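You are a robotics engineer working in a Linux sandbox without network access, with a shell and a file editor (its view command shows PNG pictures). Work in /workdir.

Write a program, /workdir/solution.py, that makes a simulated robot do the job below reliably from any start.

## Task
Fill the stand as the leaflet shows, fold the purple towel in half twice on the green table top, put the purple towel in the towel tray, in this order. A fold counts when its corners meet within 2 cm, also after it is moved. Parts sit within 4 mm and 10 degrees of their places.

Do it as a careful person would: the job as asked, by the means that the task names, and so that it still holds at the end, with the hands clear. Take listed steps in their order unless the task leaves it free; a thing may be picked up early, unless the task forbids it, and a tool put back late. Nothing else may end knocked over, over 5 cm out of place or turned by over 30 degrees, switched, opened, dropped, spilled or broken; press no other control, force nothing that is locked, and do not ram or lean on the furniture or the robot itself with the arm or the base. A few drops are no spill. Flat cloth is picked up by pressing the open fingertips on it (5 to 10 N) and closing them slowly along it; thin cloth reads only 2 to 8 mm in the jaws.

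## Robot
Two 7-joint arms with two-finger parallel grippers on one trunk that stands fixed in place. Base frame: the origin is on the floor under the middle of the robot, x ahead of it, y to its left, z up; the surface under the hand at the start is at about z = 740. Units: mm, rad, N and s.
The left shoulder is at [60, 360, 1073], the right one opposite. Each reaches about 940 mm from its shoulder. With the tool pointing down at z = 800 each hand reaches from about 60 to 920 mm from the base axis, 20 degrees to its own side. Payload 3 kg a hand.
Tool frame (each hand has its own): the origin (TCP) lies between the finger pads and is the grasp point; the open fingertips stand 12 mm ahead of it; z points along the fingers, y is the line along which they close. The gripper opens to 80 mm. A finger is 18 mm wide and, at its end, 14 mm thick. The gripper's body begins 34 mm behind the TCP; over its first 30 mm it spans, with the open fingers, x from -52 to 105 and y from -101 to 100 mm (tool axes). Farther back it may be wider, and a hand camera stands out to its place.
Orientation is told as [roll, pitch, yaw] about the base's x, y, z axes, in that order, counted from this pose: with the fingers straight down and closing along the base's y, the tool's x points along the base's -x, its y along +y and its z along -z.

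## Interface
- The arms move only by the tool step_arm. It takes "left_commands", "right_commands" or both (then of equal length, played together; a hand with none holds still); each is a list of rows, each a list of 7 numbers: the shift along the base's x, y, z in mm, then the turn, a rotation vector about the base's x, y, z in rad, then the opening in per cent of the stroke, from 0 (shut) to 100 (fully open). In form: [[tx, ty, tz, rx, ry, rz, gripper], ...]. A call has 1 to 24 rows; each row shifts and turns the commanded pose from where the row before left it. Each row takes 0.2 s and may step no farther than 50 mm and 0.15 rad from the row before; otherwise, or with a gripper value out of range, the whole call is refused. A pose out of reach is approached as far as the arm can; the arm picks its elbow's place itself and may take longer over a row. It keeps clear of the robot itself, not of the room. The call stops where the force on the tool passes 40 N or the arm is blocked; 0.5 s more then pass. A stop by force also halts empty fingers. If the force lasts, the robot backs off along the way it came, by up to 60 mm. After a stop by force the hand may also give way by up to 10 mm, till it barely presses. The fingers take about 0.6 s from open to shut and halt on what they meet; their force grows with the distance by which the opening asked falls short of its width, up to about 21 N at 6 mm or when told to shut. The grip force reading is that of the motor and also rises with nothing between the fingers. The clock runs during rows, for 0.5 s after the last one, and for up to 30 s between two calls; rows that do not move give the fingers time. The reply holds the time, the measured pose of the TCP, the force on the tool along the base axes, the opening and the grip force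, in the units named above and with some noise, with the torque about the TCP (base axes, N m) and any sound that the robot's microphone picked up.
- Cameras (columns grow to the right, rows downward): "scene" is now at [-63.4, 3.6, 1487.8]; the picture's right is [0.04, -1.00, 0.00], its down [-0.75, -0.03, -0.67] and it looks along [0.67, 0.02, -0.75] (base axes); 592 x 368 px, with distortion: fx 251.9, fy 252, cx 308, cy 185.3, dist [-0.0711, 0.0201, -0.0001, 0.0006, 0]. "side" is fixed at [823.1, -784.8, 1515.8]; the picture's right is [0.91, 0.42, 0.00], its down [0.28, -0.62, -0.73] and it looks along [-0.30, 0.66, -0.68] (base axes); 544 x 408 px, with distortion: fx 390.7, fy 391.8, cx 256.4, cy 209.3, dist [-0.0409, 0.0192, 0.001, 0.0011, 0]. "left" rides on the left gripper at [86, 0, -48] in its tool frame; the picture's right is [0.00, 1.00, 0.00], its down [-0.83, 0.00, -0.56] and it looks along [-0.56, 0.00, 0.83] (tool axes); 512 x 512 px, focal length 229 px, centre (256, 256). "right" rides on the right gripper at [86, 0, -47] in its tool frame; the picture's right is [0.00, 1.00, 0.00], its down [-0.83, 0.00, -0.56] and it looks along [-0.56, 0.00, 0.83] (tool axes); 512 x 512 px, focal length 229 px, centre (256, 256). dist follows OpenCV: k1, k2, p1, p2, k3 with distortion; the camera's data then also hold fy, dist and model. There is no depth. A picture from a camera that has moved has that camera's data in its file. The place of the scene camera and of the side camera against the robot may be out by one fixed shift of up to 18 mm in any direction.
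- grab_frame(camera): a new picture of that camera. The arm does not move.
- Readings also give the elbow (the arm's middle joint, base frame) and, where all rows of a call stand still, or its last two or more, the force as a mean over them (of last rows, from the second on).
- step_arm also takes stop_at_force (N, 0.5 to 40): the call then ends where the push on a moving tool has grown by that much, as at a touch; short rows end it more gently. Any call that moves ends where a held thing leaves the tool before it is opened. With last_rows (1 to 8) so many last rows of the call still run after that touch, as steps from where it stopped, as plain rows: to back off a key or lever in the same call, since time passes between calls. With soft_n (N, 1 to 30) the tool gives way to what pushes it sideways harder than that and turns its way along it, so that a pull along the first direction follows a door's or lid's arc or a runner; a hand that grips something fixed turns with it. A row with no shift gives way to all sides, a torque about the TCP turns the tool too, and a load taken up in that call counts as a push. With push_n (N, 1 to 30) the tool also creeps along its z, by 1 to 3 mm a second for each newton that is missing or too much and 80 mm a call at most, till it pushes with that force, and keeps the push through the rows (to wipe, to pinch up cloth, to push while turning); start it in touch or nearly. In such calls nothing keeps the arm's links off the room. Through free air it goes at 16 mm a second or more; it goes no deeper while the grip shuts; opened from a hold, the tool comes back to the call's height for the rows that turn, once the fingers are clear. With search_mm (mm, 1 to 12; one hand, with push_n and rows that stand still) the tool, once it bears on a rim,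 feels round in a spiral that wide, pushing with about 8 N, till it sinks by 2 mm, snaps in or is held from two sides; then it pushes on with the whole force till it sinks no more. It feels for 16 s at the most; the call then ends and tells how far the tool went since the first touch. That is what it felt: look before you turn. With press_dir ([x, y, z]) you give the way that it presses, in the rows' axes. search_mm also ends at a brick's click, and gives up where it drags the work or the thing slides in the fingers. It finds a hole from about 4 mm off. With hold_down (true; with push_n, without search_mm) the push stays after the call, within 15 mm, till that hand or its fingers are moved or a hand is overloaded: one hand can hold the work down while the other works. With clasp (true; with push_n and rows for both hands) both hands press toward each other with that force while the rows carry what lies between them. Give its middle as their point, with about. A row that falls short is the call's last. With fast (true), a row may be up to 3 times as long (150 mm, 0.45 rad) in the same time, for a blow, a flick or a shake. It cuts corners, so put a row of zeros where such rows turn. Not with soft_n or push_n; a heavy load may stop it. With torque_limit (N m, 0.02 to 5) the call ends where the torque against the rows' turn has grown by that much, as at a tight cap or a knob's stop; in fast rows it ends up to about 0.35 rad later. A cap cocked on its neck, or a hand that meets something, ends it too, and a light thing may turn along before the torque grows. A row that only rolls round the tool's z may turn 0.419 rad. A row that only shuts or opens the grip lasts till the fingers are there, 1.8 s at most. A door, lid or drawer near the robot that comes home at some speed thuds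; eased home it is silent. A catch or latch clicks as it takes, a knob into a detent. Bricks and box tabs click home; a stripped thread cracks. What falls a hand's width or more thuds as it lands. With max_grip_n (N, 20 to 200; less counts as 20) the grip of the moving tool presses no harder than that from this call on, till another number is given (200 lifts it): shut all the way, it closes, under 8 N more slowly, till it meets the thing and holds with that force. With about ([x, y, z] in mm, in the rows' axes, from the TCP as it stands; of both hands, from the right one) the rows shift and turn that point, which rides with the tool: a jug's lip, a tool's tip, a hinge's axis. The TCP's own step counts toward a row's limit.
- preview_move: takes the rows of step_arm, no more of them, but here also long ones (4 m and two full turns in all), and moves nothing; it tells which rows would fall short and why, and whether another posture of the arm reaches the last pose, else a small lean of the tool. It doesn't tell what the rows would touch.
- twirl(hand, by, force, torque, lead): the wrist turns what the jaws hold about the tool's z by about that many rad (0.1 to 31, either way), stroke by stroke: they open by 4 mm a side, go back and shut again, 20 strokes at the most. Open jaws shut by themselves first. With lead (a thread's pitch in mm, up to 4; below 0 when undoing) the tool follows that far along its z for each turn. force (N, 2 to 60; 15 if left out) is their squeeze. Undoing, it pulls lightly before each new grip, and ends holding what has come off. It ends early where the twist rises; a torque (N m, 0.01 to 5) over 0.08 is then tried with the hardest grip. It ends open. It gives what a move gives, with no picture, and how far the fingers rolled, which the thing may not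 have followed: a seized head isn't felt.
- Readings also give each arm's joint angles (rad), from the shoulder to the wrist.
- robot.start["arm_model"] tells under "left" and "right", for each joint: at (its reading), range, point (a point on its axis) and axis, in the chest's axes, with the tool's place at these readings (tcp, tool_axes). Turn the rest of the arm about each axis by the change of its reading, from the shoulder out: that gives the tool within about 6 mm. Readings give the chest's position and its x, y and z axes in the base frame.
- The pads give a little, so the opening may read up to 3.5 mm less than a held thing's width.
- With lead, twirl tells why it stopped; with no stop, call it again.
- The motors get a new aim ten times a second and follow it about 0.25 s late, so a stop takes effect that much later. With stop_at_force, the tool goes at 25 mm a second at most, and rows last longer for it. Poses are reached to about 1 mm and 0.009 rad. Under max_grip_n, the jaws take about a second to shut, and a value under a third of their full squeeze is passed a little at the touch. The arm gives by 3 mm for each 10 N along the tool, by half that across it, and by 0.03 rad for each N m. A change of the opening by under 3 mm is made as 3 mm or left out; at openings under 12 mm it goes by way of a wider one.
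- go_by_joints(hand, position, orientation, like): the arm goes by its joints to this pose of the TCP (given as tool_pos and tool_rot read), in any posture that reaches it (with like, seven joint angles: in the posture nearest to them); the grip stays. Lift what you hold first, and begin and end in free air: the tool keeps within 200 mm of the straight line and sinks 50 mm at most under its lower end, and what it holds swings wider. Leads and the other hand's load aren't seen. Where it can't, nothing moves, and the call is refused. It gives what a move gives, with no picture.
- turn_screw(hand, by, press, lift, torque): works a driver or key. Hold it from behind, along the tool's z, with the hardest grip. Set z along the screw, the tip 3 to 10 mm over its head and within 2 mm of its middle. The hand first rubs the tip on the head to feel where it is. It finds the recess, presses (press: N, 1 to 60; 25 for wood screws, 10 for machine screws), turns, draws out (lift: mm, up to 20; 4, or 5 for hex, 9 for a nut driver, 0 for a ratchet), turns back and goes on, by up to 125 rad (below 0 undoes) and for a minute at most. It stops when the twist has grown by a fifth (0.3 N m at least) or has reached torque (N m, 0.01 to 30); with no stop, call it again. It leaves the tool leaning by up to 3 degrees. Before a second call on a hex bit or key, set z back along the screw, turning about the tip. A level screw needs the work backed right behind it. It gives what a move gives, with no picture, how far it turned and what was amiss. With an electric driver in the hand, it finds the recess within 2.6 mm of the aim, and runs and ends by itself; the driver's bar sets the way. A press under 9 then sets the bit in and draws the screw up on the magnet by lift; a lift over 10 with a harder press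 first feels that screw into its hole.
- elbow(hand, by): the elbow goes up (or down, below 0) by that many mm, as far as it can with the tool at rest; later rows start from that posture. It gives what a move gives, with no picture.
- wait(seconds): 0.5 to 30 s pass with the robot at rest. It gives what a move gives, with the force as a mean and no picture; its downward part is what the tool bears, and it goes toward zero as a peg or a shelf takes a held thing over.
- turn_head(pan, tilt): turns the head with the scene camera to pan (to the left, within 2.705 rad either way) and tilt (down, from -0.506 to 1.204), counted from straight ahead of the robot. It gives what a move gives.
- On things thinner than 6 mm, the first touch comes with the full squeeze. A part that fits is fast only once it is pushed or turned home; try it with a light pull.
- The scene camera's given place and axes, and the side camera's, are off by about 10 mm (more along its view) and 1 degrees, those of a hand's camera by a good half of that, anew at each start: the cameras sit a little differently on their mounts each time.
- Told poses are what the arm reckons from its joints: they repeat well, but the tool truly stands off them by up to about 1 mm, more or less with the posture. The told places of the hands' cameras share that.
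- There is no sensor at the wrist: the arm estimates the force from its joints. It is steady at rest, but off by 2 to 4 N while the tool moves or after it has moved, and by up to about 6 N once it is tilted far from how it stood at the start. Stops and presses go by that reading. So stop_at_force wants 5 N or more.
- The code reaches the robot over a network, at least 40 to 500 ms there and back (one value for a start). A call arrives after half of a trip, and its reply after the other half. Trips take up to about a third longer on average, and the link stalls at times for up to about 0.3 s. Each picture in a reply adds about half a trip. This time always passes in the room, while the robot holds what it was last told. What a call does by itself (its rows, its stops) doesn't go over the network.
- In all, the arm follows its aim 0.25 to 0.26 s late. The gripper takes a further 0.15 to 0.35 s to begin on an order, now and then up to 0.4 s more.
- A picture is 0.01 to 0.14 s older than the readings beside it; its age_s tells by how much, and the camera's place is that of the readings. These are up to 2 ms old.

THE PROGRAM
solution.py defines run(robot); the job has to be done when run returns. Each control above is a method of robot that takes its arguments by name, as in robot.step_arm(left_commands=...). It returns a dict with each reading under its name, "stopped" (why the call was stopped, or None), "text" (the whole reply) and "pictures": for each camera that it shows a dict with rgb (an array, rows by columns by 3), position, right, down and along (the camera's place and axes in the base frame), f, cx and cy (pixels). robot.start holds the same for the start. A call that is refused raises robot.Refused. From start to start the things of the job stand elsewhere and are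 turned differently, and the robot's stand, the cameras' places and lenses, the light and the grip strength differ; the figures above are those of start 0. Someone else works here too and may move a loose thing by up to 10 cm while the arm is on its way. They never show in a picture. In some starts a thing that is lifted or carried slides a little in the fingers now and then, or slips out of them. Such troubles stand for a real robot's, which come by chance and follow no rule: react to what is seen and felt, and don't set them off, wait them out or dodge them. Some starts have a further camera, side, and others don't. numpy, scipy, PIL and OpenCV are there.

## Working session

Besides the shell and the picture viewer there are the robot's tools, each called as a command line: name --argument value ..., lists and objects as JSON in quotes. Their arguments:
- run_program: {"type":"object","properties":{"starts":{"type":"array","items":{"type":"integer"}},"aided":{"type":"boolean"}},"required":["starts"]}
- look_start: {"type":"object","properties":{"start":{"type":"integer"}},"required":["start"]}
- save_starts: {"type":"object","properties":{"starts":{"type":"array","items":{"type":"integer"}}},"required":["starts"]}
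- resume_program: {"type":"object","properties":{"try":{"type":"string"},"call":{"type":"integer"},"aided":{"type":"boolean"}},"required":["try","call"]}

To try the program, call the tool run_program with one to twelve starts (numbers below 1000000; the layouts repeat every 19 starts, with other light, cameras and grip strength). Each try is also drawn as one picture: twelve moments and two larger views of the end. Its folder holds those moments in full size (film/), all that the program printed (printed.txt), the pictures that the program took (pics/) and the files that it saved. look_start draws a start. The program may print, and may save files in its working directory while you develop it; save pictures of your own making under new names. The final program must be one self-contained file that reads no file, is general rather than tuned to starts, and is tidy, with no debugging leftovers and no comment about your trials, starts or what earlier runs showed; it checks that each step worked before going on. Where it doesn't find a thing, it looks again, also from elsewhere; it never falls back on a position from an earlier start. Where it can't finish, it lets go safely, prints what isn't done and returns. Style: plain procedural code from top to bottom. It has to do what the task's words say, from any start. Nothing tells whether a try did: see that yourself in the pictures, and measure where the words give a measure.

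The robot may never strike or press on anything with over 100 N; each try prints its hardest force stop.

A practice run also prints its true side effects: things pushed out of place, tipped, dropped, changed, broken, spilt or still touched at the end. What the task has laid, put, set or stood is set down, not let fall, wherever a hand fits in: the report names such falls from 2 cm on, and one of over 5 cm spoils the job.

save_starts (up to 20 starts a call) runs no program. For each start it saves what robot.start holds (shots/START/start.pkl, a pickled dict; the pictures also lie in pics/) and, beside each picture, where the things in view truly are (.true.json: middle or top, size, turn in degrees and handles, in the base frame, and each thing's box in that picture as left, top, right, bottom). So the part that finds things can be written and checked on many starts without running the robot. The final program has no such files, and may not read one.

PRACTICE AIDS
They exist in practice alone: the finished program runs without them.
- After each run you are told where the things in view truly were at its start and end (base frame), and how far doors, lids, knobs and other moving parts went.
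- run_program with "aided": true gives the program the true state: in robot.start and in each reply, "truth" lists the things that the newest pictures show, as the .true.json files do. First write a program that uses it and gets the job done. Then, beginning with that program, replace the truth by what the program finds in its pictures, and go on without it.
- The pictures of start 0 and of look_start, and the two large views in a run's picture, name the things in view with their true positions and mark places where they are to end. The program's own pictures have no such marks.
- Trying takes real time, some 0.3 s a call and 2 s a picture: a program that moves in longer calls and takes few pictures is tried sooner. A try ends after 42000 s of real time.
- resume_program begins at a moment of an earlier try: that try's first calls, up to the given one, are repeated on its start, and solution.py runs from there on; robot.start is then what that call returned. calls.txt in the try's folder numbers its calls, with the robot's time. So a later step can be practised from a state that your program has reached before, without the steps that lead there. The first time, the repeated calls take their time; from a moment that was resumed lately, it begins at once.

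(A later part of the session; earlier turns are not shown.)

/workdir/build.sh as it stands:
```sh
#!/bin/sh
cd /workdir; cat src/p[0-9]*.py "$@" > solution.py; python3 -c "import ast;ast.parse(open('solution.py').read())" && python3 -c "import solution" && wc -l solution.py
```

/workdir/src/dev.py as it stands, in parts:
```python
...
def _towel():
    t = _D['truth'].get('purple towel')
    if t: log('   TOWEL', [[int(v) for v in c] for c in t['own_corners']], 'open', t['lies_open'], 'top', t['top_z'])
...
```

```bash
cd /workdir; grep -vE "^\S+ \S+ +(\. |pic|= fit_edges|= find )" runs/033_start24/log.txt | sed -e 's/  */ /g' | cut -c1-150 | head -30; cat t8.py | head -50
```

```text
[1] 156/406 > seat_part soap
[8] 165/430 > inspect_part soap
[10] 168/437 err soap [-0.59 0.09] -0.4 z [740.0, 782.0] tilt 90
[10] 168/437 < inspect_part True
[11] 168/438 = choose_move {part=soap aim=tip pick=[730.41 116.09 768.74 0.31 -0.25 0. ] put=[625. 130. 763. -1.17 0.8 0. ] place=[625. 130. -2.74] gr
[11] 168/438 > pick_part {part=soap aim=tip pick=[730.41 116.09 768.74 0.31 -0.25 0. ] put=[625. 130. 763. -1.17 0.8 0. ] place=[625. 130. -2.74] grip
[17] 177/454 < pick_part True
[17] 177/454 > set_down {part=soap aim=tip pick=[730.41 116.09 768.74 0.31 -0.25 0. ] put=[625. 130. 763. -1.17 0.8 0. ] place=[625. 130. -2.74] grip=
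[21] 187/477 < set_down None
[21] 187/477 > inspect_part soap
[23] 190/481 err soap [0.12 0.61] -0.2 z [740.0, 762.0] tilt 180
[23] 190/481 < inspect_part True
[24] 190/482 = choose_move {part=soap aim=seat pick=[617.41 149.06 763.42 -1.17 -0.14 0. ] put=[587.61 407.47 769.42 -0.7 -0.14 0. ] place=[592.98 402
[24] 190/482 > pick_part {part=soap aim=seat pick=[617.41 149.06 763.42 -1.17 -0.14 0. ] put=[587.61 407.47 769.42 -0.7 -0.14 0. ] place=[592.98 402.9
[30] 198/497 < pick_part True
[30] 198/497 > insert_part {part=soap aim=seat pick=[617.41 149.06 763.42 -1.17 -0.14 0. ] put=[587.61 407.47 769.42 -0.7 -0.14 0. ] place=[592.98 402
[32] 200/503 = note_place None 0.0s
[32] 200/503 err stand [-0.05 0.89] 0.1 z [740.0, 762.0] tilt 0
[35] 206/520 < insert_part True
[37] 209/527 > inspect_part soap
[39] 211/531 err soap [0.62 0.37] -0.2 z [746.0, 768.0] tilt 180
[39] 211/531 < inspect_part True
[39] 211/531 = sits_in_stand True 0.2s
[39] 211/531 < seat_part None
[39] 211/531 mount {'left': array([ 1.79, -7.44, -1.55, 6.06, -3.56, -5.93]), 'right': array([-3.23, 8.05, -1.01, -5.81, -3.66, 9.51])}
exec(open("off.py").read())
can_follow=lambda *a: True
got={}
def pinch(bot,picks,gap,*a): got['picks']=picks
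def lay_layers(bot,scene,ways,gap): got['ways']=ways; scene.crease_side=way_forward(ways)
def travel(*a,**k): pass
def release(*a,**k): pass
def park(*a): pass
def look(*a): pass
def follow_furnishings(*a): pass
def tool_pose(bot,h): return got['picks'][h]
def holding(bot): return ['right']
def move(*a,**k): return True
def take_hold(*a): return False
def take_corner(*a): return None
_cm=choose_mat
def choose_mat(scene,w,a,b,k):
    t=time.time()
    try: m=_cm(scene,w,a,b,k)
    except Unfinished: out.append('NOROOM'); raise
    got['mat']=m; P=obstacles(scene)[:,:2]; L=turned(P-m[:2],-m[2]); ln=(a+b)/2+(b-a)*L[:,0]/w
    out.append(f"({m[0]:.0f} {m[1]:.0f} {np.degrees(m[2]):.0f}) room {np.maximum(np.abs(L[:,0])-w/2,np.abs(L[:,1])-ln/2).min():.0f} {time.time()-t:.1f}s"); return m
def rect(place,size):
    c=np.array([(-1,-1),(1,-1),(1,1),(-1,1),(-1,-1)])*np.array(size)/2
    o=even_outline(placed(np.vstack([np.linspace(a,b,200) for a,b in zip(c,c[1:])]),place))
    return SimpleNamespace(place=np.array(place),size=np.array(size,float),outline=o,corners=[])
for i in range(19):
    bot,scene=true_scene(i); out=[f'{i} front {scene.table[0,0]:.0f}']
    for p in scene.parts: p.place,p.seated,p.lift=seat_of(scene,p),True,6.
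    for f in (lambda: lay_by_diagonal(bot,scene,rect((500,0,0),(100,100))),*(lambda l=l: lay_by_edge(bot,scene,SimpleNamespace(lead=l,poses=0,inward=0)) for l in (-1,1))):
        try: f()
        except Unfinished: pass
    try:
      if fold_lengthwise(bot,scene,rect(got['mat'],(274,457))):
        w=got['ways']; m=got['mat']; f=scene.crease_side; out.append(f"{scene.flipper[0]} f1 {f[0]:.0f} r{abs(w['left'][0,5]):.1f}")
        if fold_crosswise(bot,scene,rect(m,STRIP)):
            if carry_to_tray(bot,scene,rect(np.r_[m[:2]-114*scene.crease_side,m[2]],PACKET)):
                w=got['ways']['right']; out.append(f"fwd {scene.crease_side[0]:.0f} yaws {got['picks']['right'][3]:.1f} {w[0,3]:.1f}")
            else: out.append('NO CARRY')
        else: out.append('NO F2')
      else: out.append('NO F1')
    except Unfinished: pass
    print(*out,sep=' | ')
```

```bash
cd /workdir && cat > src/exp.py <<'E'

_CAP = 900
_K = {38: 0, 39: 1, 40: 2, 43: 3, 45: 0, 46: 1, 47: 2, 48: 3, 49: 0, 50: 1, 53: 3, 55: 2}.get(_START, 0)
SKEW = (0.25, 0.45)[_K % 2]
LAST_HEIGHT, LAST_ROLL = ((45.0, 0.5), (62.0, 0.75))[_K // 2]
def snap(bot, *cameras):
    for c in cameras: bot.robot.grab_frame(camera=c)
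    _towel()
_release, _pinch = release, pinch
def release(bot, hands, *a, **k):
    snap(bot, list(hands)[-1], 'scene'); return _release(bot, hands, *a, **k)
def pinch(bot, poses, *a, **k):
    _pinch(bot, poses, *a, **k); snap(bot, list(poses)[-1])
E
./build.sh src/dev.py src/exp.py && cp -r src src_ctx9a
```

```text
1805 solution.py
```

run_program --starts '[38,39,40,43,45,46,47,48,49,50,53,55]' --aided true

```text
start 38: the program ran to its end; ended at 900 s after 462 calls; force stops 0; side effects: guest towel is still touched; picture: runs/034_start38/film.png
truly, at the start (base frame, mm): guest stand middle [621.0, 357.0, 751.0], turned -34.0 degrees; guest beaker middle [516.0, 108.0, 778.0], turned -171.0 degrees; small shampoo bottle middle [479.0, 258.0, 778.0], turned 31.0 degrees; small bath foam bottle middle [402.0, 232.0, 778.0], turned 41.0 degrees; small lotion bottle middle [478.0, 12.0, 778.0], turned -44.0 degrees; guest soap middle [617.0, 87.0, 751.0], turned 84.0 degrees; purple towel middle [623.0, -148.0, 761.0], its own corners [[509.0, -176.0, 743.0], [607.0, -242.0, 752.0], [782.0, -231.0, 743.0], [541.0, -181.0, 800.0]], 27% lying open; green table top top [715.0, -100.0, 740.0], turned -90.0 degrees; towel tray top [656.0, -424.0, 744.0], turned -77.0 degrees; guest stand leaflet middle [883.0, 141.0, 873.0], turned -81.0 degrees; towel tray middle [656.0, -424.0, 752.0], turned -77.0 degrees
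truly, at the end (base frame, mm): guest stand middle [621.0, 356.0, 751.0], turned -34.0 degrees; guest beaker middle [656.0, 408.0, 784.0], turned -173.0 degrees; small shampoo bottle middle [582.0, 373.0, 784.0], turned 46.0 degrees; small bath foam bottle middle [618.0, 350.0, 784.0], turned 116.0 degrees; small lotion bottle middle [653.0, 326.0, 784.0], turned 125.0 degrees; guest soap middle [586.0, 301.0, 757.0], turned 147.0 degrees; purple towel middle [520.0, -20.0, 745.0], its own corners [[625.0, 210.0, 744.0], [388.0, 207.0, 743.0], [393.0, -249.0, 747.0], [632.0, -247.0, 744.0]], 93% lying open; green table top top [715.0, -100.0, 740.0], turned -90.0 degrees; towel tray top [656.0, -424.0, 744.0], turned -77.0 degrees; towel tray middle [656.0, -424.0, 752.0], turned -77.0 degrees; guest stand leaflet middle [883.0, 141.0, 873.0], turned -81.0 degrees
starts(min(span_of(bot), longest) - 8).items()}, step=30)
               ^^^^^^^^^^^^^^^^^^^^^^^^^^^^^^^^^^^^^^^^^^^^^^^^^^^^^^^^^^^^^^^^^^^^^^^^^^^^
  File "solution.py", line 167, in move
    return send(bot, rows, **options)
  File "solution.py", line 144, in send
    bot.reply = bot.robot.step_arm(**commands, **options)
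                ~~~~~~~~~~~~~~~~~~^^^^^^^^^^^^^^^^^^^^^^^
  File "solution.py", line 1710, in call
    if _D['t'] > globals().get('_CAP', 1e9): raise RuntimeError('time cap')
                                             ^^^^^^^^^^^^^^^^^^^^^^^^^^^^^^
RuntimeError: time cap

start 39: the program ran to its end; ended at 545 s after 290 calls; force stops 0; side effects: none; picture: runs/034_start39/film.png
truly, at the start (base frame, mm): guest stand middle [527.0, 441.0, 751.0], turned -114.0 degrees; guest beaker middle [437.0, 192.0, 778.0], turned 94.0 degrees; small shampoo bottle middle [330.0, 216.0, 778.0], turned 102.0 degrees; small bath foam bottle middle [260.0, 142.0, 778.0], turned -73.0 degrees; small lotion bottle middle [553.0, 171.0, 778.0], turned 123.0 degrees; guest soap middle [258.0, 316.0, 751.0], turned -96.0 degrees; purple towel middle [488.0, -20.0, 760.0], its own corners [[371.0, -45.0, 743.0], [452.0, -91.0, 747.0], [630.0, -122.0, 743.0], [400.0, -33.0, 804.0]], 27% lying open; green table top top [565.0, 0.0, 740.0], turned -90.0 degrees; towel tray top [429.0, -271.0, 744.0], turned -113.0 degrees; guest stand leaflet middle [805.0, 355.0, 873.0], turned -85.0 degrees; towel tray middle [429.0, -271.0, 752.0], turned -113.0 degrees
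truly, at the end (base frame, mm): guest stand middle [527.0, 441.0, 751.0], turned -114.0 degrees; guest beaker middle [585.0, 415.0, 784.0], turned 115.0 degrees; small shampoo bottle middle [539.0, 483.0, 784.0], turned 152.0 degrees; small bath foam bottle middle [522.0, 443.0, 784.0], turned 107.0 degrees; small lotion bottle middle [504.0, 403.0, 784.0], turned 92.0 degrees; guest soap middle [467.0, 467.0, 757.0], turned -115.0 degrees; purple towel middle [428.0, -261.0, 758.0], its own corners [[342.0, -158.0, 747.0], [376.0, -142.0, 749.0], [359.0, -157.0, 760.0], [377.0, -164.0, 768.0]], 27% lying open; green table top top [565.0, 0.0, 740.0], turned -90.0 degrees; towel tray top [429.0, -271.0, 744.0], turned -113.0 degrees; towel tray middle [429.0, -271.0, 752.0], turned -113.0 degrees

start 40: the program ran to its end; ended at 655 s after 341 calls; force stops 0; side effects: none; picture: runs/034_start40/film.png
truly, at the start (base frame, mm): guest stand middle [627.0, 390.0, 751.0], turned 35.0 degrees; guest beaker middle [691.0, 15.0, 778.0], turned -153.0 degrees; small shampoo bottle middle [539.0, 35.0, 778.0], turned -157.0 degrees; small bath foam bottle middle [491.0, 101.0, 778.0], turned -105.0 degrees; small lotion bottle middle [565.0, 182.0, 778.0], turned -109.0 degrees; guest soap middle [444.0, 198.0, 751.0], turned 31.0 degrees; purple towel middle [632.0, -106.0, 763.0], its own corners [[521.0, -160.0, 743.0], [632.0, -199.0, 767.0], [789.0, -146.0, 743.0], [570.0, -166.0, 793.0]], 26% lying open; green table top top [715.0, -100.0, 740.0], turned -90.0 degrees; towel tray top [603.0, -534.0, 744.0], turned -117.0 degrees; guest stand leaflet middle [912.0, 212.0, 873.0], turned -97.0 degrees; towel tray middle [603.0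, -534.0, 752.0], turned -117.0 degrees
truly, at the end (base frame, mm): guest stand middle [623.0, 390.0, 751.0], turned 35.0 degrees; guest beaker middle [586.0, 442.0, 784.0], turned -113.0 degrees; small shampoo bottle middle [591.0, 359.0, 784.0], turned -120.0 degrees; small bath foam bottle middle [626.0, 384.0, 784.0], turned -33.0 degrees; small lotion bottle middle [661.0, 409.0, 784.0], turned -23.0 degrees; guest soap middle [661.0, 337.0, 757.0], turned 34.0 degrees; purple towel middle [601.0, -543.0, 758.0], its own corners [[673.0, -658.0, 747.0], [640.0, -669.0, 752.0], [654.0, -652.0, 760.0], [655.0, -642.0, 768.0]], 28% lying open; green table top top [715.0, -100.0, 740.0], turned -90.0 degrees; towel tray top [603.0, -534.0, 744.0], turned -117.0 degrees; towel tray middle [603.0, -534.0, 752.0], turned -117.0 degrees

start 43: the program ran to its end; ended at 902 s after 382 calls; force stops 0; side effects: guest towel is still touched; picture: runs/034_start43/film.png
truly, at the start (base frame, mm): guest stand middle [643.0, 361.0, 751.0], turned -130.0 degrees; guest beaker middle [573.0, 32.0, 778.0], turned -73.0 degrees; small shampoo bottle middle [551.0, 128.0, 778.0], turned -109.0 degrees; small bath foam bottle middle [614.0, 216.0, 778.0], turned 81.0 degrees; small lotion bottle middle [667.0, 65.0, 778.0], turned -18.0 degrees; guest soap middle [759.0, 23.0, 751.0], turned -76.0 degrees; purple towel middle [608.0, -73.0, 761.0], its own corners [[505.0, -95.0, 743.0], [595.0, -151.0, 747.0], [764.0, -139.0, 743.0], [532.0, -111.0, 805.0]], 25% lying open; green table top top [765.0, -100.0, 740.0], turned -90.0 degrees; towel tray top [668.0, -394.0, 744.0], turned -63.0 degrees; towel tray middle [668.0, -394.0, 752.0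], turned -63.0 degrees
truly, at the end (base frame, mm): guest stand middle [643.0, 361.0, 751.0], turned -130.0 degrees; guest beaker middle [692.0, 321.0, 784.0], turned -23.0 degrees; small shampoo bottle middle [666.0, 398.0, 784.0], turned -75.0 degrees; small bath foam bottle middle [639.0, 366.0, 784.0], turned 39.0 degrees; small lotion bottle middle [612.0, 333.0, 784.0], turned 86.0 degrees; guest soap middle [593.0, 403.0, 757.0], turned -129.0 degrees; purple towel middle [790.0, -12.0, 963.0], its own corners [[832.0, 231.0, 970.0], [834.0, 175.0, 896.0], [791.0, -248.0, 998.0], [781.0, -196.0, 865.0]], 27% lying open; green table top top [765.0, -100.0, 740.0], turned -90.0 degrees; towel tray top [668.0, -394.0, 744.0], turned -63.0 degrees; guest stand leaflet middle [944.0, 233.0, 873.0], turned -95.0 degrees; towel tray middle [668.0, -394.0, 752.0], turned -63.0 degrees
t move(bot, starts(longest), step=2.5, stop_at_force=6)
                                        ~~~~^^^^^^^^^^^^^^^^^^^^^^^^^^^^^^^^^^^^^^^^^^^^^^^^^
  File "solution.py", line 167, in move
    return send(bot, rows, **options)
  File "solution.py", line 144, in send
    bot.reply = bot.robot.step_arm(**commands, **options)
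                ~~~~~~~~~~~~~~~~~~^^^^^^^^^^^^^^^^^^^^^^^
  File "solution.py", line 1710, in call
    if _D['t'] > globals().get('_CAP', 1e9): raise RuntimeError('time cap')
                                             ^^^^^^^^^^^^^^^^^^^^^^^^^^^^^^
RuntimeError: time cap

start 45: the program ran to its end; ended at 493 s after 264 calls; force stops 0; side effects: none; picture: runs/034_start45/film.png
truly, at the start (base frame, mm): guest stand middle [486.0, 325.0, 751.0], turned -177.0 degrees; guest beaker middle [642.0, 44.0, 778.0], turned 149.0 degrees; small shampoo bottle middle [474.0, 31.0, 778.0], turned -89.0 degrees; small bath foam bottle middle [537.0, 160.0, 778.0], turned -161.0 degrees; small lotion bottle middle [557.0, 103.0, 778.0], turned 53.0 degrees; guest soap middle [336.0, 172.0, 751.0], turned -2.0 degrees; purple towel middle [474.0, -114.0, 760.0], its own corners [[361.0, -149.0, 743.0], [448.0, -188.0, 748.0], [615.0, -205.0, 743.0], [388.0, -136.0, 803.0]], 27% lying open; green table top top [615.0, -100.0, 740.0], turned -90.0 degrees; towel tray top [498.0, -409.0, 744.0], turned -69.0 degrees; guest stand leaflet middle [826.0, 183.0, 873.0], turned -90.0 degrees; towel tray middle [498.0, -409.0, 752.0], turned -69.0 degrees
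truly, at the end (base frame, mm): guest stand middle [486.0, 325.0, 751.0], turned -177.0 degrees; guest beaker middle [489.0, 262.0, 784.0], turned 159.0 degrees; small shampoo bottle middle [528.0, 334.0, 784.0], turned -98.0 degrees; small bath foam bottle middle [485.0, 332.0, 784.0], turned -95.0 degrees; small lotion bottle middle [444.0, 329.0, 784.0], turned 112.0 degrees; guest soap middle [481.0, 390.0, 757.0], turned 4.0 degrees; purple towel middle [497.0, -409.0, 756.0], its own corners [[631.0, -419.0, 747.0], [633.0, -426.0, 756.0], [621.0, -408.0, 760.0], [603.0, -421.0, 771.0]], 28% lying open; green table top top [615.0, -100.0, 740.0], turned -90.0 degrees; towel tray top [498.0, -409.0, 744.0], turned -69.0 degrees; towel tray middle [498.0, -409.0, 752.0], turned -69.0 degrees

start 46: the program ran to its end; ended at 901 s after 448 calls; force stops 0; side effects: guest towel is still touched; picture: runs/034_start46/film.png
truly, at the start (base frame, mm): guest stand middle [643.0, 337.0, 751.0], turned 160.0 degrees; guest beaker middle [607.0, 0.0, 778.0], turned 20.0 degrees; small shampoo bottle middle [703.0, -7.0, 778.0], turned 166.0 degrees; small bath foam bottle middle [520.0, 157.0, 778.0], turned 169.0 degrees; small lotion bottle middle [391.0, 87.0, 778.0], turned -9.0 degrees; guest soap middle [418.0, 226.0, 751.0], turned -68.0 degrees; purple towel middle [528.0, -115.0, 760.0], its own corners [[413.0, -144.0, 743.0], [502.0, -189.0, 747.0], [666.0, -224.0, 743.0], [442.0, -147.0, 795.0]], 27% lying open; green table top top [665.0, -100.0, 740.0], turned -90.0 degrees; towel tray top [556.0, -452.0, 744.0], turned -82.0 degrees; guest stand leaflet middle [900.0, 245.0, 873.0], turned -96.0 degrees; towel tray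 middle [556.0, -452.0, 752.0], turned -82.0 degrees
truly, at the end (base frame, mm): guest stand middle [643.0, 337.0, 751.0], turned 160.0 degrees; guest beaker middle [620.0, 278.0, 784.0], turned 28.0 degrees; small shampoo bottle middle [685.0, 329.0, 784.0], turned 131.0 degrees; small bath foam bottle middle [644.0, 343.0, 784.0], turned 171.0 degrees; small lotion bottle middle [604.0, 359.0, 784.0], turned 46.0 degrees; guest soap middle [664.0, 399.0, 757.0], turned 160.0 degrees; purple towel middle [508.0, -39.0, 744.0], its own corners [[633.0, 178.0, 743.0], [407.0, 172.0, 743.0], [373.0, -264.0, 746.0], [613.0, -260.0, 743.0]], 94% lying open; green table top top [665.0, -100.0, 740.0], turned -90.0 degrees; towel tray top [556.0, -452.0, 744.0], turned -82.0 degrees; towel tray middle [556.0, -452.0, 752.0], turned -82.0 degrees; guest stand leaflet middle [900.0, 245.0, 873.0], turned -96.0 degrees
^^^^^^^^
  File "solution.py", line 1199, in pinch
    set_fingers(bot, poses, [0])
    ~~~~~~~~~~~^^^^^^^^^^^^^^^^^
  File "solution.py", line 173, in set_fingers
    return send(bot, {hand: rows for hand in hands}, **options)
  File "solution.py", line 144, in send
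    bot.reply = bot.robot.step_arm(**commands, **options)
                ~~~~~~~~~~~~~~~~~~^^^^^^^^^^^^^^^^^^^^^^^
  File "solution.py", line 1710, in call
    if _D['t'] > globals().get('_CAP', 1e9): raise RuntimeError('time cap')
                                             ^^^^^^^^^^^^^^^^^^^^^^^^^^^^^^
RuntimeError: time cap

start 47: the program ran to its end; ended at 595 s after 299 calls; force stops 0; side effects: none; picture: runs/034_start47/film.png
truly, at the start (base frame, mm): guest stand middle [543.0, 373.0, 751.0], turned 14.0 degrees; guest beaker middle [459.0, 104.0, 778.0], turned -139.0 degrees; small shampoo bottle middle [352.0, 170.0, 778.0], turned -153.0 degrees; small bath foam bottle middle [409.0, 234.0, 778.0], turned 176.0 degrees; small lotion bottle middle [403.0, 336.0, 778.0], turned -15.0 degrees; guest soap middle [557.0, 102.0, 751.0], turned 100.0 degrees; purple towel middle [574.0, -115.0, 762.0], its own corners [[454.0, -118.0, 743.0], [528.0, -180.0, 748.0], [708.0, -229.0, 744.0], [483.0, -126.0, 799.0]], 25% lying open; green table top top [665.0, -50.0, 740.0], turned -90.0 degrees; towel tray top [636.0, -410.0, 744.0], turned -95.0 degrees; guest stand leaflet middle [849.0, 197.0, 873.0], turned -90.0 degrees; towel tray middle [636.0, -410.0, 752.0], turned -95.0 degrees
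truly, at the end (base frame, mm): guest stand middle [543.0, 373.0, 751.0], turned 14.0 degrees; guest beaker middle [529.0, 435.0, 784.0], turned -86.0 degrees; small shampoo bottle middle [503.0, 356.0, 784.0], turned -179.0 degrees; small bath foam bottle middle [546.0, 367.0, 784.0], turned -163.0 degrees; small lotion bottle middle [586.0, 377.0, 784.0], turned 29.0 degrees; guest soap middle [559.0, 311.0, 757.0], turned 14.0 degrees; purple towel middle [640.0, -415.0, 756.0], its own corners [[741.0, -355.0, 766.0], [763.0, -373.0, 758.0], [759.0, -359.0, 751.0], [751.0, -360.0, 747.0]], 27% lying open; green table top top [665.0, -50.0, 740.0], turned -90.0 degrees; towel tray top [636.0, -410.0, 744.0], turned -95.0 degrees

start 48: the program ran to its end; ended at 900 s after 417 calls; force stops 0; side effects: none; picture: runs/034_start48/film.png
truly, at the start (base frame, mm): guest stand middle [473.0, 354.0, 751.0], turned 34.0 degrees; guest beaker middle [399.0, 549.0, 778.0], turned 111.0 degrees; small shampoo bottle middle [297.0, 307.0, 778.0], turned -72.0 degrees; small bath foam bottle middle [326.0, 134.0, 778.0], turned 83.0 degrees; small lotion bottle middle [328.0, 414.0, 778.0], turned 42.0 degrees; guest soap middle [571.0, 122.0, 751.0], turned -43.0 degrees; purple towel middle [402.0, -19.0, 762.0], its own corners [[298.0, -80.0, 743.0], [398.0, -110.0, 767.0], [566.0, -50.0, 743.0], [342.0, -89.0, 781.0]], 26% lying open; green table top top [565.0, 0.0, 740.0], turned -90.0 degrees; towel tray top [478.0, -371.0, 744.0], turned -99.0 degrees; guest stand leaflet middle [718.0, 426.0, 873.0], turned -87.0 degrees; towel tray middle [478.0, -371.0, 752.0], turned -99.0 degrees
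truly, at the end (base frame, mm): guest stand middle [473.0, 354.0, 751.0], turned 34.0 degrees; guest beaker middle [438.0, 407.0, 784.0], turned 87.0 degrees; small shampoo bottle middle [442.0, 325.0, 784.0], turned -97.0 degrees; small bath foam bottle middle [477.0, 349.0, 784.0], turned 161.0 degrees; small lotion bottle middle [513.0, 374.0, 784.0], turned 72.0 degrees; guest soap middle [511.0, 302.0, 757.0], turned 34.0 degrees; purple towel middle [344.0, 26.0, 747.0], its own corners [[432.0, 252.0, 743.0], [395.0, 244.0, 743.0], [362.0, -207.0, 743.0], [410.0, -201.0, 748.0]], 57% lying open; green table top top [565.0, 0.0, 740.0], turned -90.0 degrees; towel tray top [478.0, -371.0, 744.0], turned -99.0 degrees; towel tray middle [478.0, -371.0, 752.0], turned -99.0 degrees; guest stand leaflet middle [718.0, 426.0, 873.0], turned -87.0 degrees
r hand, back in backs.items()}, step=30)
    ~~~~^^^^^^^^^^^^^^^^^^^^^^^^^^^^^^^^^^^^^^^^^^^^^^^^^^^^^^^^^^^^^^^^^^^^^^^^^^^^^^^^^^^^^^^^^^^^^^^^^^^^
  File "solution.py", line 167, in move
    return send(bot, rows, **options)
  File "solution.py", line 144, in send
    bot.reply = bot.robot.step_arm(**commands, **options)
                ~~~~~~~~~~~~~~~~~~^^^^^^^^^^^^^^^^^^^^^^^
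  File "solution.py", line 1710, in call
    if _D['t'] > globals().get('_CAP', 1e9): raise RuntimeError('time cap')
                                             ^^^^^^^^^^^^^^^^^^^^^^^^^^^^^^
RuntimeError: time cap

start 49: the program ran to its end; ended at 532 s after 265 calls; force stops 1, the hardest at 68 N; side effects: none; picture: runs/034_start49/film.png
truly, at the start (base frame, mm): guest stand middle [526.0, 491.0, 751.0], turned 123.0 degrees; guest beaker middle [577.0, 168.0, 778.0], turned 138.0 degrees; small shampoo bottle middle [579.0, 44.0, 778.0], turned 18.0 degrees; small bath foam bottle middle [447.0, 130.0, 778.0], turned 0.0 degrees; small lotion bottle middle [349.0, 294.0, 778.0], turned 117.0 degrees; guest soap middle [293.0, 432.0, 751.0], turned 61.0 degrees; purple towel middle [505.0, -19.0, 762.0], its own corners [[388.0, -28.0, 743.0], [464.0, -88.0, 747.0], [631.0, -124.0, 743.0], [415.0, -30.0, 801.0]], 27% lying open; green table top top [565.0, 0.0, 740.0], turned -90.0 degrees; towel tray top [466.0, -246.0, 744.0], turned -87.0 degrees; guest stand leaflet middle [757.0, 350.0, 873.0], turned -90.0 degrees; towel tray middle [466.0, -246.0, 752.0], turned -87.0 degrees
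truly, at the end (base frame, mm): guest stand middle [526.0, 491.0, 751.0], turned 123.0 degrees; guest beaker middle [472.0, 456.0, 784.0], turned 171.0 degrees; small shampoo bottle middle [554.0, 459.0, 784.0], turned 110.0 degrees; small bath foam bottle middle [531.0, 495.0, 784.0], turned -24.0 degrees; small lotion bottle middle [508.0, 531.0, 784.0], turned 166.0 degrees; guest soap middle [581.0, 526.0, 757.0], turned 123.0 degrees; purple towel middle [468.0, -246.0, 756.0], its own corners [[567.0, -168.0, 747.0], [577.0, -164.0, 753.0], [578.0, -182.0, 758.0], [557.0, -184.0, 769.0]], 27% lying open; green table top top [565.0, 0.0, 740.0], turned -90.0 degrees; towel tray top [466.0, -246.0, 744.0], turned -87.0 degrees

start 50: the program ran to its end; ended at 492 s after 231 calls; force stops 0; side effects: none; picture: runs/034_start50/film.png
truly, at the start (base frame, mm): guest stand middle [561.0, 299.0, 751.0], turned -79.0 degrees; guest beaker middle [383.0, 213.0, 778.0], turned 125.0 degrees; small shampoo bottle middle [571.0, 80.0, 778.0], turned -26.0 degrees; small bath foam bottle middle [625.0, 8.0, 778.0], turned 130.0 degrees; small lotion bottle middle [741.0, 168.0, 778.0], turned 42.0 degrees; guest soap middle [444.0, 67.0, 751.0], turned -154.0 degrees; purple towel middle [576.0, -147.0, 760.0], its own corners [[460.0, -173.0, 743.0], [541.0, -231.0, 763.0], [712.0, -233.0, 743.0], [488.0, -190.0, 784.0]], 26% lying open; green table top top [715.0, -150.0, 740.0], turned -90.0 degrees; towel tray top [561.0, -456.0, 744.0], turned -88.0 degrees; towel tray middle [561.0, -456.0, 752.0], turned -88.0 degrees; guest stand leaflet middle [932.0, 97.0, 873.0], turned -92.0 degrees
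truly, at the end (base frame, mm): guest stand middle [561.0, 299.0, 751.0], turned -79.0 degrees; guest beaker middle [624.0, 309.0, 784.0], turned 141.0 degrees; small shampoo bottle middle [546.0, 340.0, 784.0], turned -2.0 degrees; small bath foam bottle middle [554.0, 298.0, 784.0], turned 168.0 degrees; small lotion bottle middle [563.0, 256.0, 784.0], turned 10.0 degrees; guest soap middle [496.0, 286.0, 757.0], turned -79.0 degrees; purple towel middle [561.0, -460.0, 756.0], its own corners [[671.0, -528.0, 747.0], [675.0, -538.0, 760.0], [673.0, -514.0, 762.0], [653.0, -515.0, 766.0]], 28% lying open; green table top top [715.0, -150.0, 740.0], turned -90.0 degrees; towel tray top [561.0, -456.0, 744.0], turned -88.0 degrees; towel tray middle [561.0, -456.0, 752.0], turned -88.0 degrees

start 53: the program ran to its end; ended at 751 s after 363 calls; force stops 0; side effects: none; picture: runs/034_start53/film.png
truly, at the start (base frame, mm): guest stand middle [602.0, 351.0, 751.0], turned -101.0 degrees; guest beaker middle [634.0, 189.0, 778.0], turned 41.0 degrees; small shampoo bottle middle [612.0, -38.0, 778.0], turned -111.0 degrees; small bath foam bottle middle [431.0, 120.0, 778.0], turned 130.0 degrees; small lotion bottle middle [634.0, 33.0, 778.0], turned -171.0 degrees; guest soap middle [491.0, 204.0, 751.0], turned 105.0 degrees; purple towel middle [592.0, -145.0, 762.0], its own corners [[489.0, -209.0, 743.0], [591.0, -234.0, 766.0], [743.0, -191.0, 743.0], [532.0, -211.0, 798.0]], 25% lying open; green table top top [665.0, -150.0, 740.0], turned -90.0 degrees; towel tray top [613.0, -576.0, 744.0], turned -72.0 degrees; towel tray middle [613.0, -576.0, 752.0], turned -72.0 degrees; guest stand leaflet middle [838.0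, 179.0, 873.0], turned -94.0 degrees
truly, at the end (base frame, mm): guest stand middle [602.0, 351.0, 751.0], turned -101.0 degrees; guest beaker middle [664.0, 337.0, 784.0], turned 60.0 degrees; small shampoo bottle middle [604.0, 394.0, 784.0], turned -77.0 degrees; small bath foam bottle middle [595.0, 351.0, 784.0], turned 158.0 degrees; small lotion bottle middle [586.0, 310.0, 784.0], turned -178.0 degrees; guest soap middle [536.0, 364.0, 757.0], turned 79.0 degrees; purple towel middle [616.0, -574.0, 757.0], its own corners [[745.0, -587.0, 747.0], [746.0, -601.0, 752.0], [740.0, -596.0, 761.0], [726.0, -603.0, 770.0]], 27% lying open; green table top top [665.0, -150.0, 740.0], turned -90.0 degrees; towel tray top [613.0, -576.0, 744.0], turned -72.0 degrees; towel tray middle [613.0, -576.0, 752.0], turned -72.0 degrees

start 55: the program ran to its end; ended at 57 s after 39 calls; force stops 0; side effects: none; picture: runs/034_start55/film.png
truly, at the start (base frame, mm): guest stand middle [606.0, 298.0, 751.0], turned -165.0 degrees; guest beaker middle [657.0, 11.0, 778.0], turned -55.0 degrees; small shampoo bottle middle [365.0, 174.0, 778.0], turned -34.0 degrees; small bath foam bottle middle [366.0, -25.0, 778.0], turned -20.0 degrees; small lotion bottle middle [532.0, 61.0, 778.0], turned -33.0 degrees; guest soap middle [444.0, 282.0, 751.0], turned 116.0 degrees; purple towel middle [577.0, -92.0, 761.0], its own corners [[462.0, -123.0, 743.0], [548.0, -165.0, 747.0], [721.0, -181.0, 743.0], [494.0, -120.0, 806.0]], 25% lying open; green table top top [665.0, -100.0, 740.0], turned -90.0 degrees; towel tray top [544.0, -424.0, 744.0], turned -99.0 degrees; towel tray middle [544.0, -424.0, 752.0], turned -99.0 degrees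; guest stand leaflet middle [859.0, 264.0, 873.0], turned -86.0 degrees
truly, at the end (base frame, mm): guest stand middle [606.0, 298.0, 751.0], turned -165.0 degrees; guest beaker middle [657.0, 11.0, 778.0], turned -55.0 degrees; small shampoo bottle middle [365.0, 174.0, 778.0], turned -34.0 degrees; small bath foam bottle middle [366.0, -25.0, 778.0], turned -20.0 degrees; small lotion bottle middle [532.0, 61.0, 778.0], turned -33.0 degrees; guest soap middle [444.0, 282.0, 751.0], turned 116.0 degrees; purple towel middle [577.0, -92.0, 761.0], its own corners [[462.0, -123.0, 743.0], [548.0, -165.0, 747.0], [721.0, -181.0, 743.0], [494.0, -120.0, 806.0]], 25% lying open; green table top top [665.0, -100.0, 740.0], turned -90.0 degrees; towel tray top [544.0, -424.0, 744.0], turned -99.0 degrees; guest stand leaflet middle [859.0, 264.0, 873.0], turned -86.0 degrees; towel tray middle [544.0, -424.0, 752.0], turned -99.0 degrees
                                                 ~~~~~~~~~~~~~~^^^^^^^^^^^^^^^^^^
  File "solution.py", line 1745, in g
    try: r = f(*a, **k)
             ~^^^^^^^^^
  File "solution.py", line 892, in found_on_stand
    if inspect_part(bot, scene, part, 96) and inside(part.place[:2], scene.stand.place, 64, 98):
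       ~~~~~~~~~~~~^^^^^^^^^^^^^^^^^^^^^^
  File "solution.py", line 1745, in g
    try: r = f(*a, **k)
             ~^^^^^^^^^
  File "solution.py", line 1763, in g
    for th in things(*a):
              ~~~~~~^^^^
TypeError: <lambda>() takes 3 positional arguments but 4 were given
```

```bash
cd /workdir; python3 ev.py 034 38,39,40,43,45,46,47,48,49,50,53 | cut -c1-200
```

```text
== 38

 311s [205] p60 open 0.27 148x227 r57: E[] corner Pr+ trail
 351s [219] p62 open 0.2 218x787 r100: Pl !touch+ tip+ LAY-1 !touch
 387s [237] p67 open 0.6 174x446 r54: E[2.88, 2.08] Plr !touch+ LAY1.00
 427s [254] p72 open 0.7 239x411 r118: E[4.80, 2.04] Plr !touch+ LAY1.00
 465s [271] p77 open 0.66 217x423 r118: E[4.68, 2.91] Plr !touch+ LAY1.00 !touch
 503s [288] p82 open 0.66 223x420 r123: corner Pl !touch+ trail
 536s [300] p84 open 0.26 184x634 r50: Pr !touch+ tip+ LAY-1 !touch
 574s [317] p89 open 0.54 155x435 r53: E[3.84, 3.71, 2.60] Plr !touch+ LAY-1.00
 610s [334] p94 open 0.59 164x459 r60: E[4.07, 3.77, 2.82] Plr !touch+ LAY1.00
 648s [351] p99 open 0.55 168x439 r92: E[4.63, 2.48] Plr !touch+ LAY1.00
 687s [368] p104 open 0.56 188x431 r122: corner Pr !touch+ trail
 723s [380] p106 open 0.24 179x823 r62: Pl !touch Pl !touch+ tip+ LAY-1 !touch
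 768s [404] p112 open 0.36 104x430 r20: E[3.55, 3.29, 3.08] Plr !touch+ LAY-1.00 !touch
 806s [421] p117 open 0.77 208x455 r16: E[4.92, 4.88] Plr !touch+ LAY1.00
 845s [438] p122 open 0.96 268x449 r23: E[4.94, 2.65] Plr !touch+ LAY-1.00
 883s [455] p127 open 0.98 269x450 r19: E[4.95, 4.70] Plr !touch+ LAY1.00
== 39

 251s [152] p46 open 0.27 151x223 r54: E[] corner Pr !touch+ trail
 290s [165] p48 open 0.2 179x718 r83: Pl !touch+ tip+ LAY-1
 334s [183] p53 open 0.53 199x420 r138: E[3.83] Plr !touch+ LAY1.00 !touch
 372s [200] p58 open 0.93 269x433 r32: E[4.33, 3.59] Plr !touch+ LAY-1.00
 411s [217] p63 open 0.99 271x452 r11: FOLD1 Plr !touch
 447s [234] p68 open 0.51 137x454 r15: FOLD2 Pr
 482s [252] p73 open 0.27 139x228 r11: CARRY Pr
 522s [272] p79 open 0.27 141x227 r15: MOVED MOVED
== 40

 182s [121] p39 open 0.26 139x221 r38: E[] corner Pr !touch+ trail
 219s [135] p41 open 0.21 236x804 r110: Pl !touch+ tip+ LAY-1
 258s [153] p46 open 0.42 111x471 r71: E[2.96, 2.76] Plr !touch+ LAY1.00 !touch
 301s [170] p51 open 0.5 149x468 r99: E[1.73] Plr !touch Pr !touch+ LAY-1.00 !touch
 355s [194] p57 open 0.49 173x434 r111: E[] corner Pr !touch+ trail
 384s [206] p59 open 0.22 203x792 r50: Pl+ tip+ LAY-1
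 420s [224] p64 open 0.47 190x333 r92: E[3.07] Plr !touch+ LAY-1.00
 458s [241] p69 open 0.65 214x417 r87: E[2.76] Plr !touch+ LAY1.00
 494s [258] p74 open 0.98 275x450 r42: E[4.79, 2.22] Plr !touch+ LAY1.00
 534s [275] p79 open 1.0 275x453 r8: FOLD1 Plr !touch
 566s [291] p84 open 0.51 137x456 r13: FOLD2 Pr
 597s [309] p89 open 0.27 139x228 r10: CARRY Pr
 637s [329] p95 open 0.28 142x222 r12:
== 43

 258s [142] p42 open 0.26 150x220 r53: E[] corner Pr !touch+ trail
 296s [155] p44 open 0.19 161x776 r73: Pl !touch+ tip+ LAY-1
 339s [173] p49 open 0.47 140x461 r87: E[] corner Pr+ trail
 388s [185] p51 open 0.23 174x838 r74: Pl !touch+ tip+ LAY-1
 432s [203] p56 open 0.46 144x485 r114: E[3.74] Plr !touch !left+ LAY1.00 !touch
 477s [221] p61 open 0.96 269x444 r46: E[3.74, 1.92] Plr !touch+ LAY1.00 !touch
 526s [238] p66 open 1.0 274x453 r8: FOLD1 Plr !touch
 590s [256] p71 open 0.33 84x450 r15:
 593s [259] p73 open 0.33 86x451 r11: E[4.94, 4.28, 3.64] Plr !touch !left+ LAY-1.00
 630s [277] p78 open 0.5 143x454 r59: E[4.97, 3.94, 3.63] Plr !touch+ LAY-1.00
 667s [294] p83 open 0.48 136x454 r50: E[4.90, 3.89, 3.81] Plr !touch+ LAY-1.00
 705s [311] p88 open 0.57 157x451 r31: E[4.87, 4.67, 1.94] Plr !touch+ LAY-1.00
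 752s [328] p93 open 0.56 156x470 r42: E[4.87, 4.83, 1.94] Plr !touch+ LAY-1.00
 789s [345] p98 open 0.55 151x470 r54: corner Pr !touch+ trail
 833s [357] p100 open 0.25 160x830 r73: Pl !touch+ tip+ LAY-1 !touch
 876s [374] p105 open 0.55 148x473 r49: E[4.96, 2.65, 2.39] Plr !touch+ LAY-1.00
== 45

 207s [128] p39 open 0.27 157x219 r53: E[] corner Pr !touch+ trail
 244s [141] p41 open 0.26 197x840 r70: Pl !touch+ tip+ LAY-1
 281s [159] p46 open 0.64 182x467 r76: E[3.87, 1.75] Plr !touch+ LAY1.00
 323s [176] p51 open 0.95 267x441 r18: E[4.91, 3.58] Plr !touch+ LAY-1.00
 365s [193] p56 open 1.0 271x454 r8: FOLD1 pv Plr !touch
 398s [210] p61 open 0.52 137x457 r14: FOLD2 Pr
 432s [228] p66 open 0.27 138x228 r16: CARRY Pr
 472s [248] p72 open 0.28 145x227 r11: MOVED MOVED
== 46

 180s [122] p37 open 0.27 152x225 r62: E[] corner Pr !touch+ trail
 219s [136] p39 open 0.22 194x850 r78: Pl !touch+ tip+ LAY-1
 254s [154] p44 open 0.5 143x459 r84: E[3.75] Plr !touch+ LAY1.00
 292s [171] p49 open 0.97 270x449 r43: E[4.72, 1.68] Plr !touch+ LAY1.00
 328s [188] p54 open 0.98 269x450 r29: E[4.64, 3.40, 2.08] Plr !touch+ LAY1.00
 365s [205] p59 open 1.0 272x453 r9: FOLD1 Plr !touch
 400s [221] p64 open 0.52 135x458 r11: FOLD2 Pr
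 431s [239] p69 open 0.26 136x226 r9: CARRY Pr
 468s [259] p75 open 0.27 141x224 r20:
 470s [262] p77 open 0.27 134x233 r18: E[] corner Pr !touch Pr !touch+ trail
 519s [282] p80 open 0.11 294x642 r99: tip- trail
 548s [295] p84 open 0.3 146x263 r53: corner Pl !touch+ trail
 579s [307] p86 open 0.2 213x608 r88: Pr !touch+ tip+ LAY-1
 620s [325] p91 open 0.44 134x390 r67: E[2.64] Plr !touch+ LAY1.00
 660s [342] p96 open 0.48 175x369 r101: E[2.98] Plr !touch+ LAY1.00 !touch
 703s [359] p101 open 0.47 175x374 r106: corner Pr !touch+ trail
 735s [372] p103 open 0.15 110x815 r144: Pl Pl Pl- tip- trail
 769s [397] p110 open 0.37 101x424 r38: corner Pl !touch+ trail
 807s [410] p112 open 0.31 207x714 r90: Pr !touch+ tip+ LAY-1
 844s [427] p117 open 0.61 177x451 r69: E[3.82, 1.84] Plr !touch+ LAY1.00
 883s [444] p122 open 0.97 269x444 r20: E[4.66, 2.66] Plr !touch
== 47

 192s [120] p37 open 0.25 139x219 r43: E[] corner Pr+ trail
 232s [134] p39 open 0.21 239x744 r102: Pl !touch+ tip+ LAY-1
 276s [152] p44 open 0.56 152x456 r81: E[0.73] Plr !touch+ LAY1.00 !touch
 319s [169] p49 open 0.47 136x462 r84: E[] corner Pl+ trail
 351s [181] p51 open 0.19 221x681 r124: Pr !touch+ tip+ LAY-1
 388s [199] p56 open 0.51 154x461 r90: E[2.98, 2.78] Plr !touch+ LAY1.00 !touch
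 425s [216] p61 open 0.91 269x427 r37: E[4.01, 3.49] Plr !touch+ LAY-1.00
 464s [233] p66 open 1.0 273x452 r8: FOLD1 Plr !touch
 503s [249] p71 open 0.51 136x461 r16: FOLD2 Pl
 536s [267] p76 open 0.27 137x233 r10: CARRY Pr
 578s [287] p82 open 0.27 144x232 r9:
== 48

 198s [123] p38 open 0.26 151x214 r48: E[] corner Pr+ trail
 241s [136] p40 open 0.19 166x554 r75: Pl !touch+ tip+ LAY-1
 279s [154] p45 open 0.48 132x449 r56: E[3.30, 3.14] Plr !touch+ LAY1.00
 319s [171] p50 open 0.99 272x452 r12: FOLD1 pv Plr !touch !left
 357s [189] p55 open 0.93 260x448 r29:
 359s [192] p57 open 0.93 262x450 r29: E[4.99, 4.90] Plr !touch !left Pl+ LAY1.00
 420s [216] p63 open 0.97 269x452 r27: E[4.93, 3.84] Plr !touch+ LAY-1.00
 460s [233] p68 open 1.0 274x454 r9: FOLD1 pv Plr !touch
 511s [252] p73 open 0.37 97x460 r21:
 514s [255] p75 open 0.37 97x460 r20: E[4.97, 4.79, 3.85] Plr !touch !left+ LAY1.00 !left
 564s [275] p80 open 0.42 135x409 r64: E[3.34] Plr !touch !left+ LAY1.00 !touch
 604s [293] p85 open 0.45 123x439 r33: E[2.66] Plr !touch !left+ LAY1.00 !touch
 650s [311] p90 open 0.51 138x453 r20: E[4.93, 4.84, 2.39] Plr !touch+ LAY-1.00
 689s [328] p95 open 0.7 225x434 r124: E[4.77, 3.85, 3.53] Plr !touch !left+ LAY-1.00
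 728s [346] p100 open 0.95 267x452 r22: E[4.95, 4.62] Plr !touch+ LAY1.00
 766s [363] p105 open 0.98 270x453 r19: E[4.95, 4.83] Plr !touch+ LAY-1.00
 801s [380] p110 open 1.0 273x453 r8: FOLD1 pv Plr !touch !touch
 847s [399] p115 open 0.39 100x466 r17:
 850s [402] p117 open 0.39 101x466 r18: E[4.79, 2.99] Plr !touch !left !left+ LAY-1.00
== 49

 200s [115] p37 open 0.27 148x211 r39: E[] corner Pr !touch+ trail
 232s [127] p39 open 0.23 180x809 r72: Pl !touch+ tip+ LAY-1
 276s [145] p44 open 0.58 179x420 r100: E[3.81, 3.68] Plr !touch+ LAY-1.00
 316s [162] p49 open 0.61 185x436 r74: E[3.86, 1.40] Plr !touch ! (left hand): the force on the tool passed it+ LAY1.00
 354s [180] p54 open 0.93 264x439 r24: E[4.86] Plr !touch+ LAY-1.00
 392s [197] p59 open 0.99 274x452 r6: FOLD1 pv Plr !touch
 430s [214] p64 open 0.51 135x457 r12: FOLD2 Pl
 466s [232] p69 open 0.27 136x228 r11: CARRY Pr
 512s [253] p75 open 0.27 142x232 r12:
== 50

 212s [117] p37 open 0.26 149x206 r36: E[] corner Pr !touch+ trail
 255s [130] p39 open 0.17 303x803 r205: Pl !touch+ tip+ LAY-1
 303s [148] p44 open 0.56 191x429 r114: E[3.87, 3.44] Plr !touch+ LAY1.00 !touch
 347s [165] p49 open 0.99 272x449 r8: FOLD1 Plr !touch
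 387s [181] p54 open 0.52 137x457 r14: FOLD2 Pr
 424s [199] p59 open 0.26 138x229 r15: CARRY Pr
 470s [219] p65 open 0.28 144x229 r10:
== 53

 196s [116] p38 open 0.25 142x207 r44: E[] corner Pr !touch+ trail
 240s [130] p40 open 0.18 183x673 r29: Pl Pl Pl- tip- trail
 279s [155] p47 open 0.4 146x375 r73: corner Pl !touch+ trail
 316s [167] p49 open 0.18 265x481 r100: Pr Pr Pr- tip- trail
 357s [192] p56 open 0.42 148x379 r68: corner Pr !touch+ trail
 392s [204] p58 open 0.35 200x776 r48: Pl !left Pl !touch+ tip+ LAY-1
 451s [229] p64 open 0.62 179x459 r67: E[] corner Pr+ trail
 485s [242] p66 open 0.27 176x757 r71: Pl !touch+ tip+ LAY-1
 521s [259] p71 open 0.52 152x462 r83: E[3.06] Plr !touch+ LAY1.00 !touch
 562s [276] p76 open 0.93 272x433 r41: E[3.78, 3.57] Plr !touch+ LAY1.00 !touch
 603s [293] p81 open 1.0 274x452 r9: FOLD1 Plr !touch
 644s [309] p86 open 0.51 135x461 r12: FOLD2 Pr
 679s [327] p91 open 0.26 137x229 r8: CARRY Pr
 727s [347] p97 open 0.27 140x228 r8: MOVED MOVED
```

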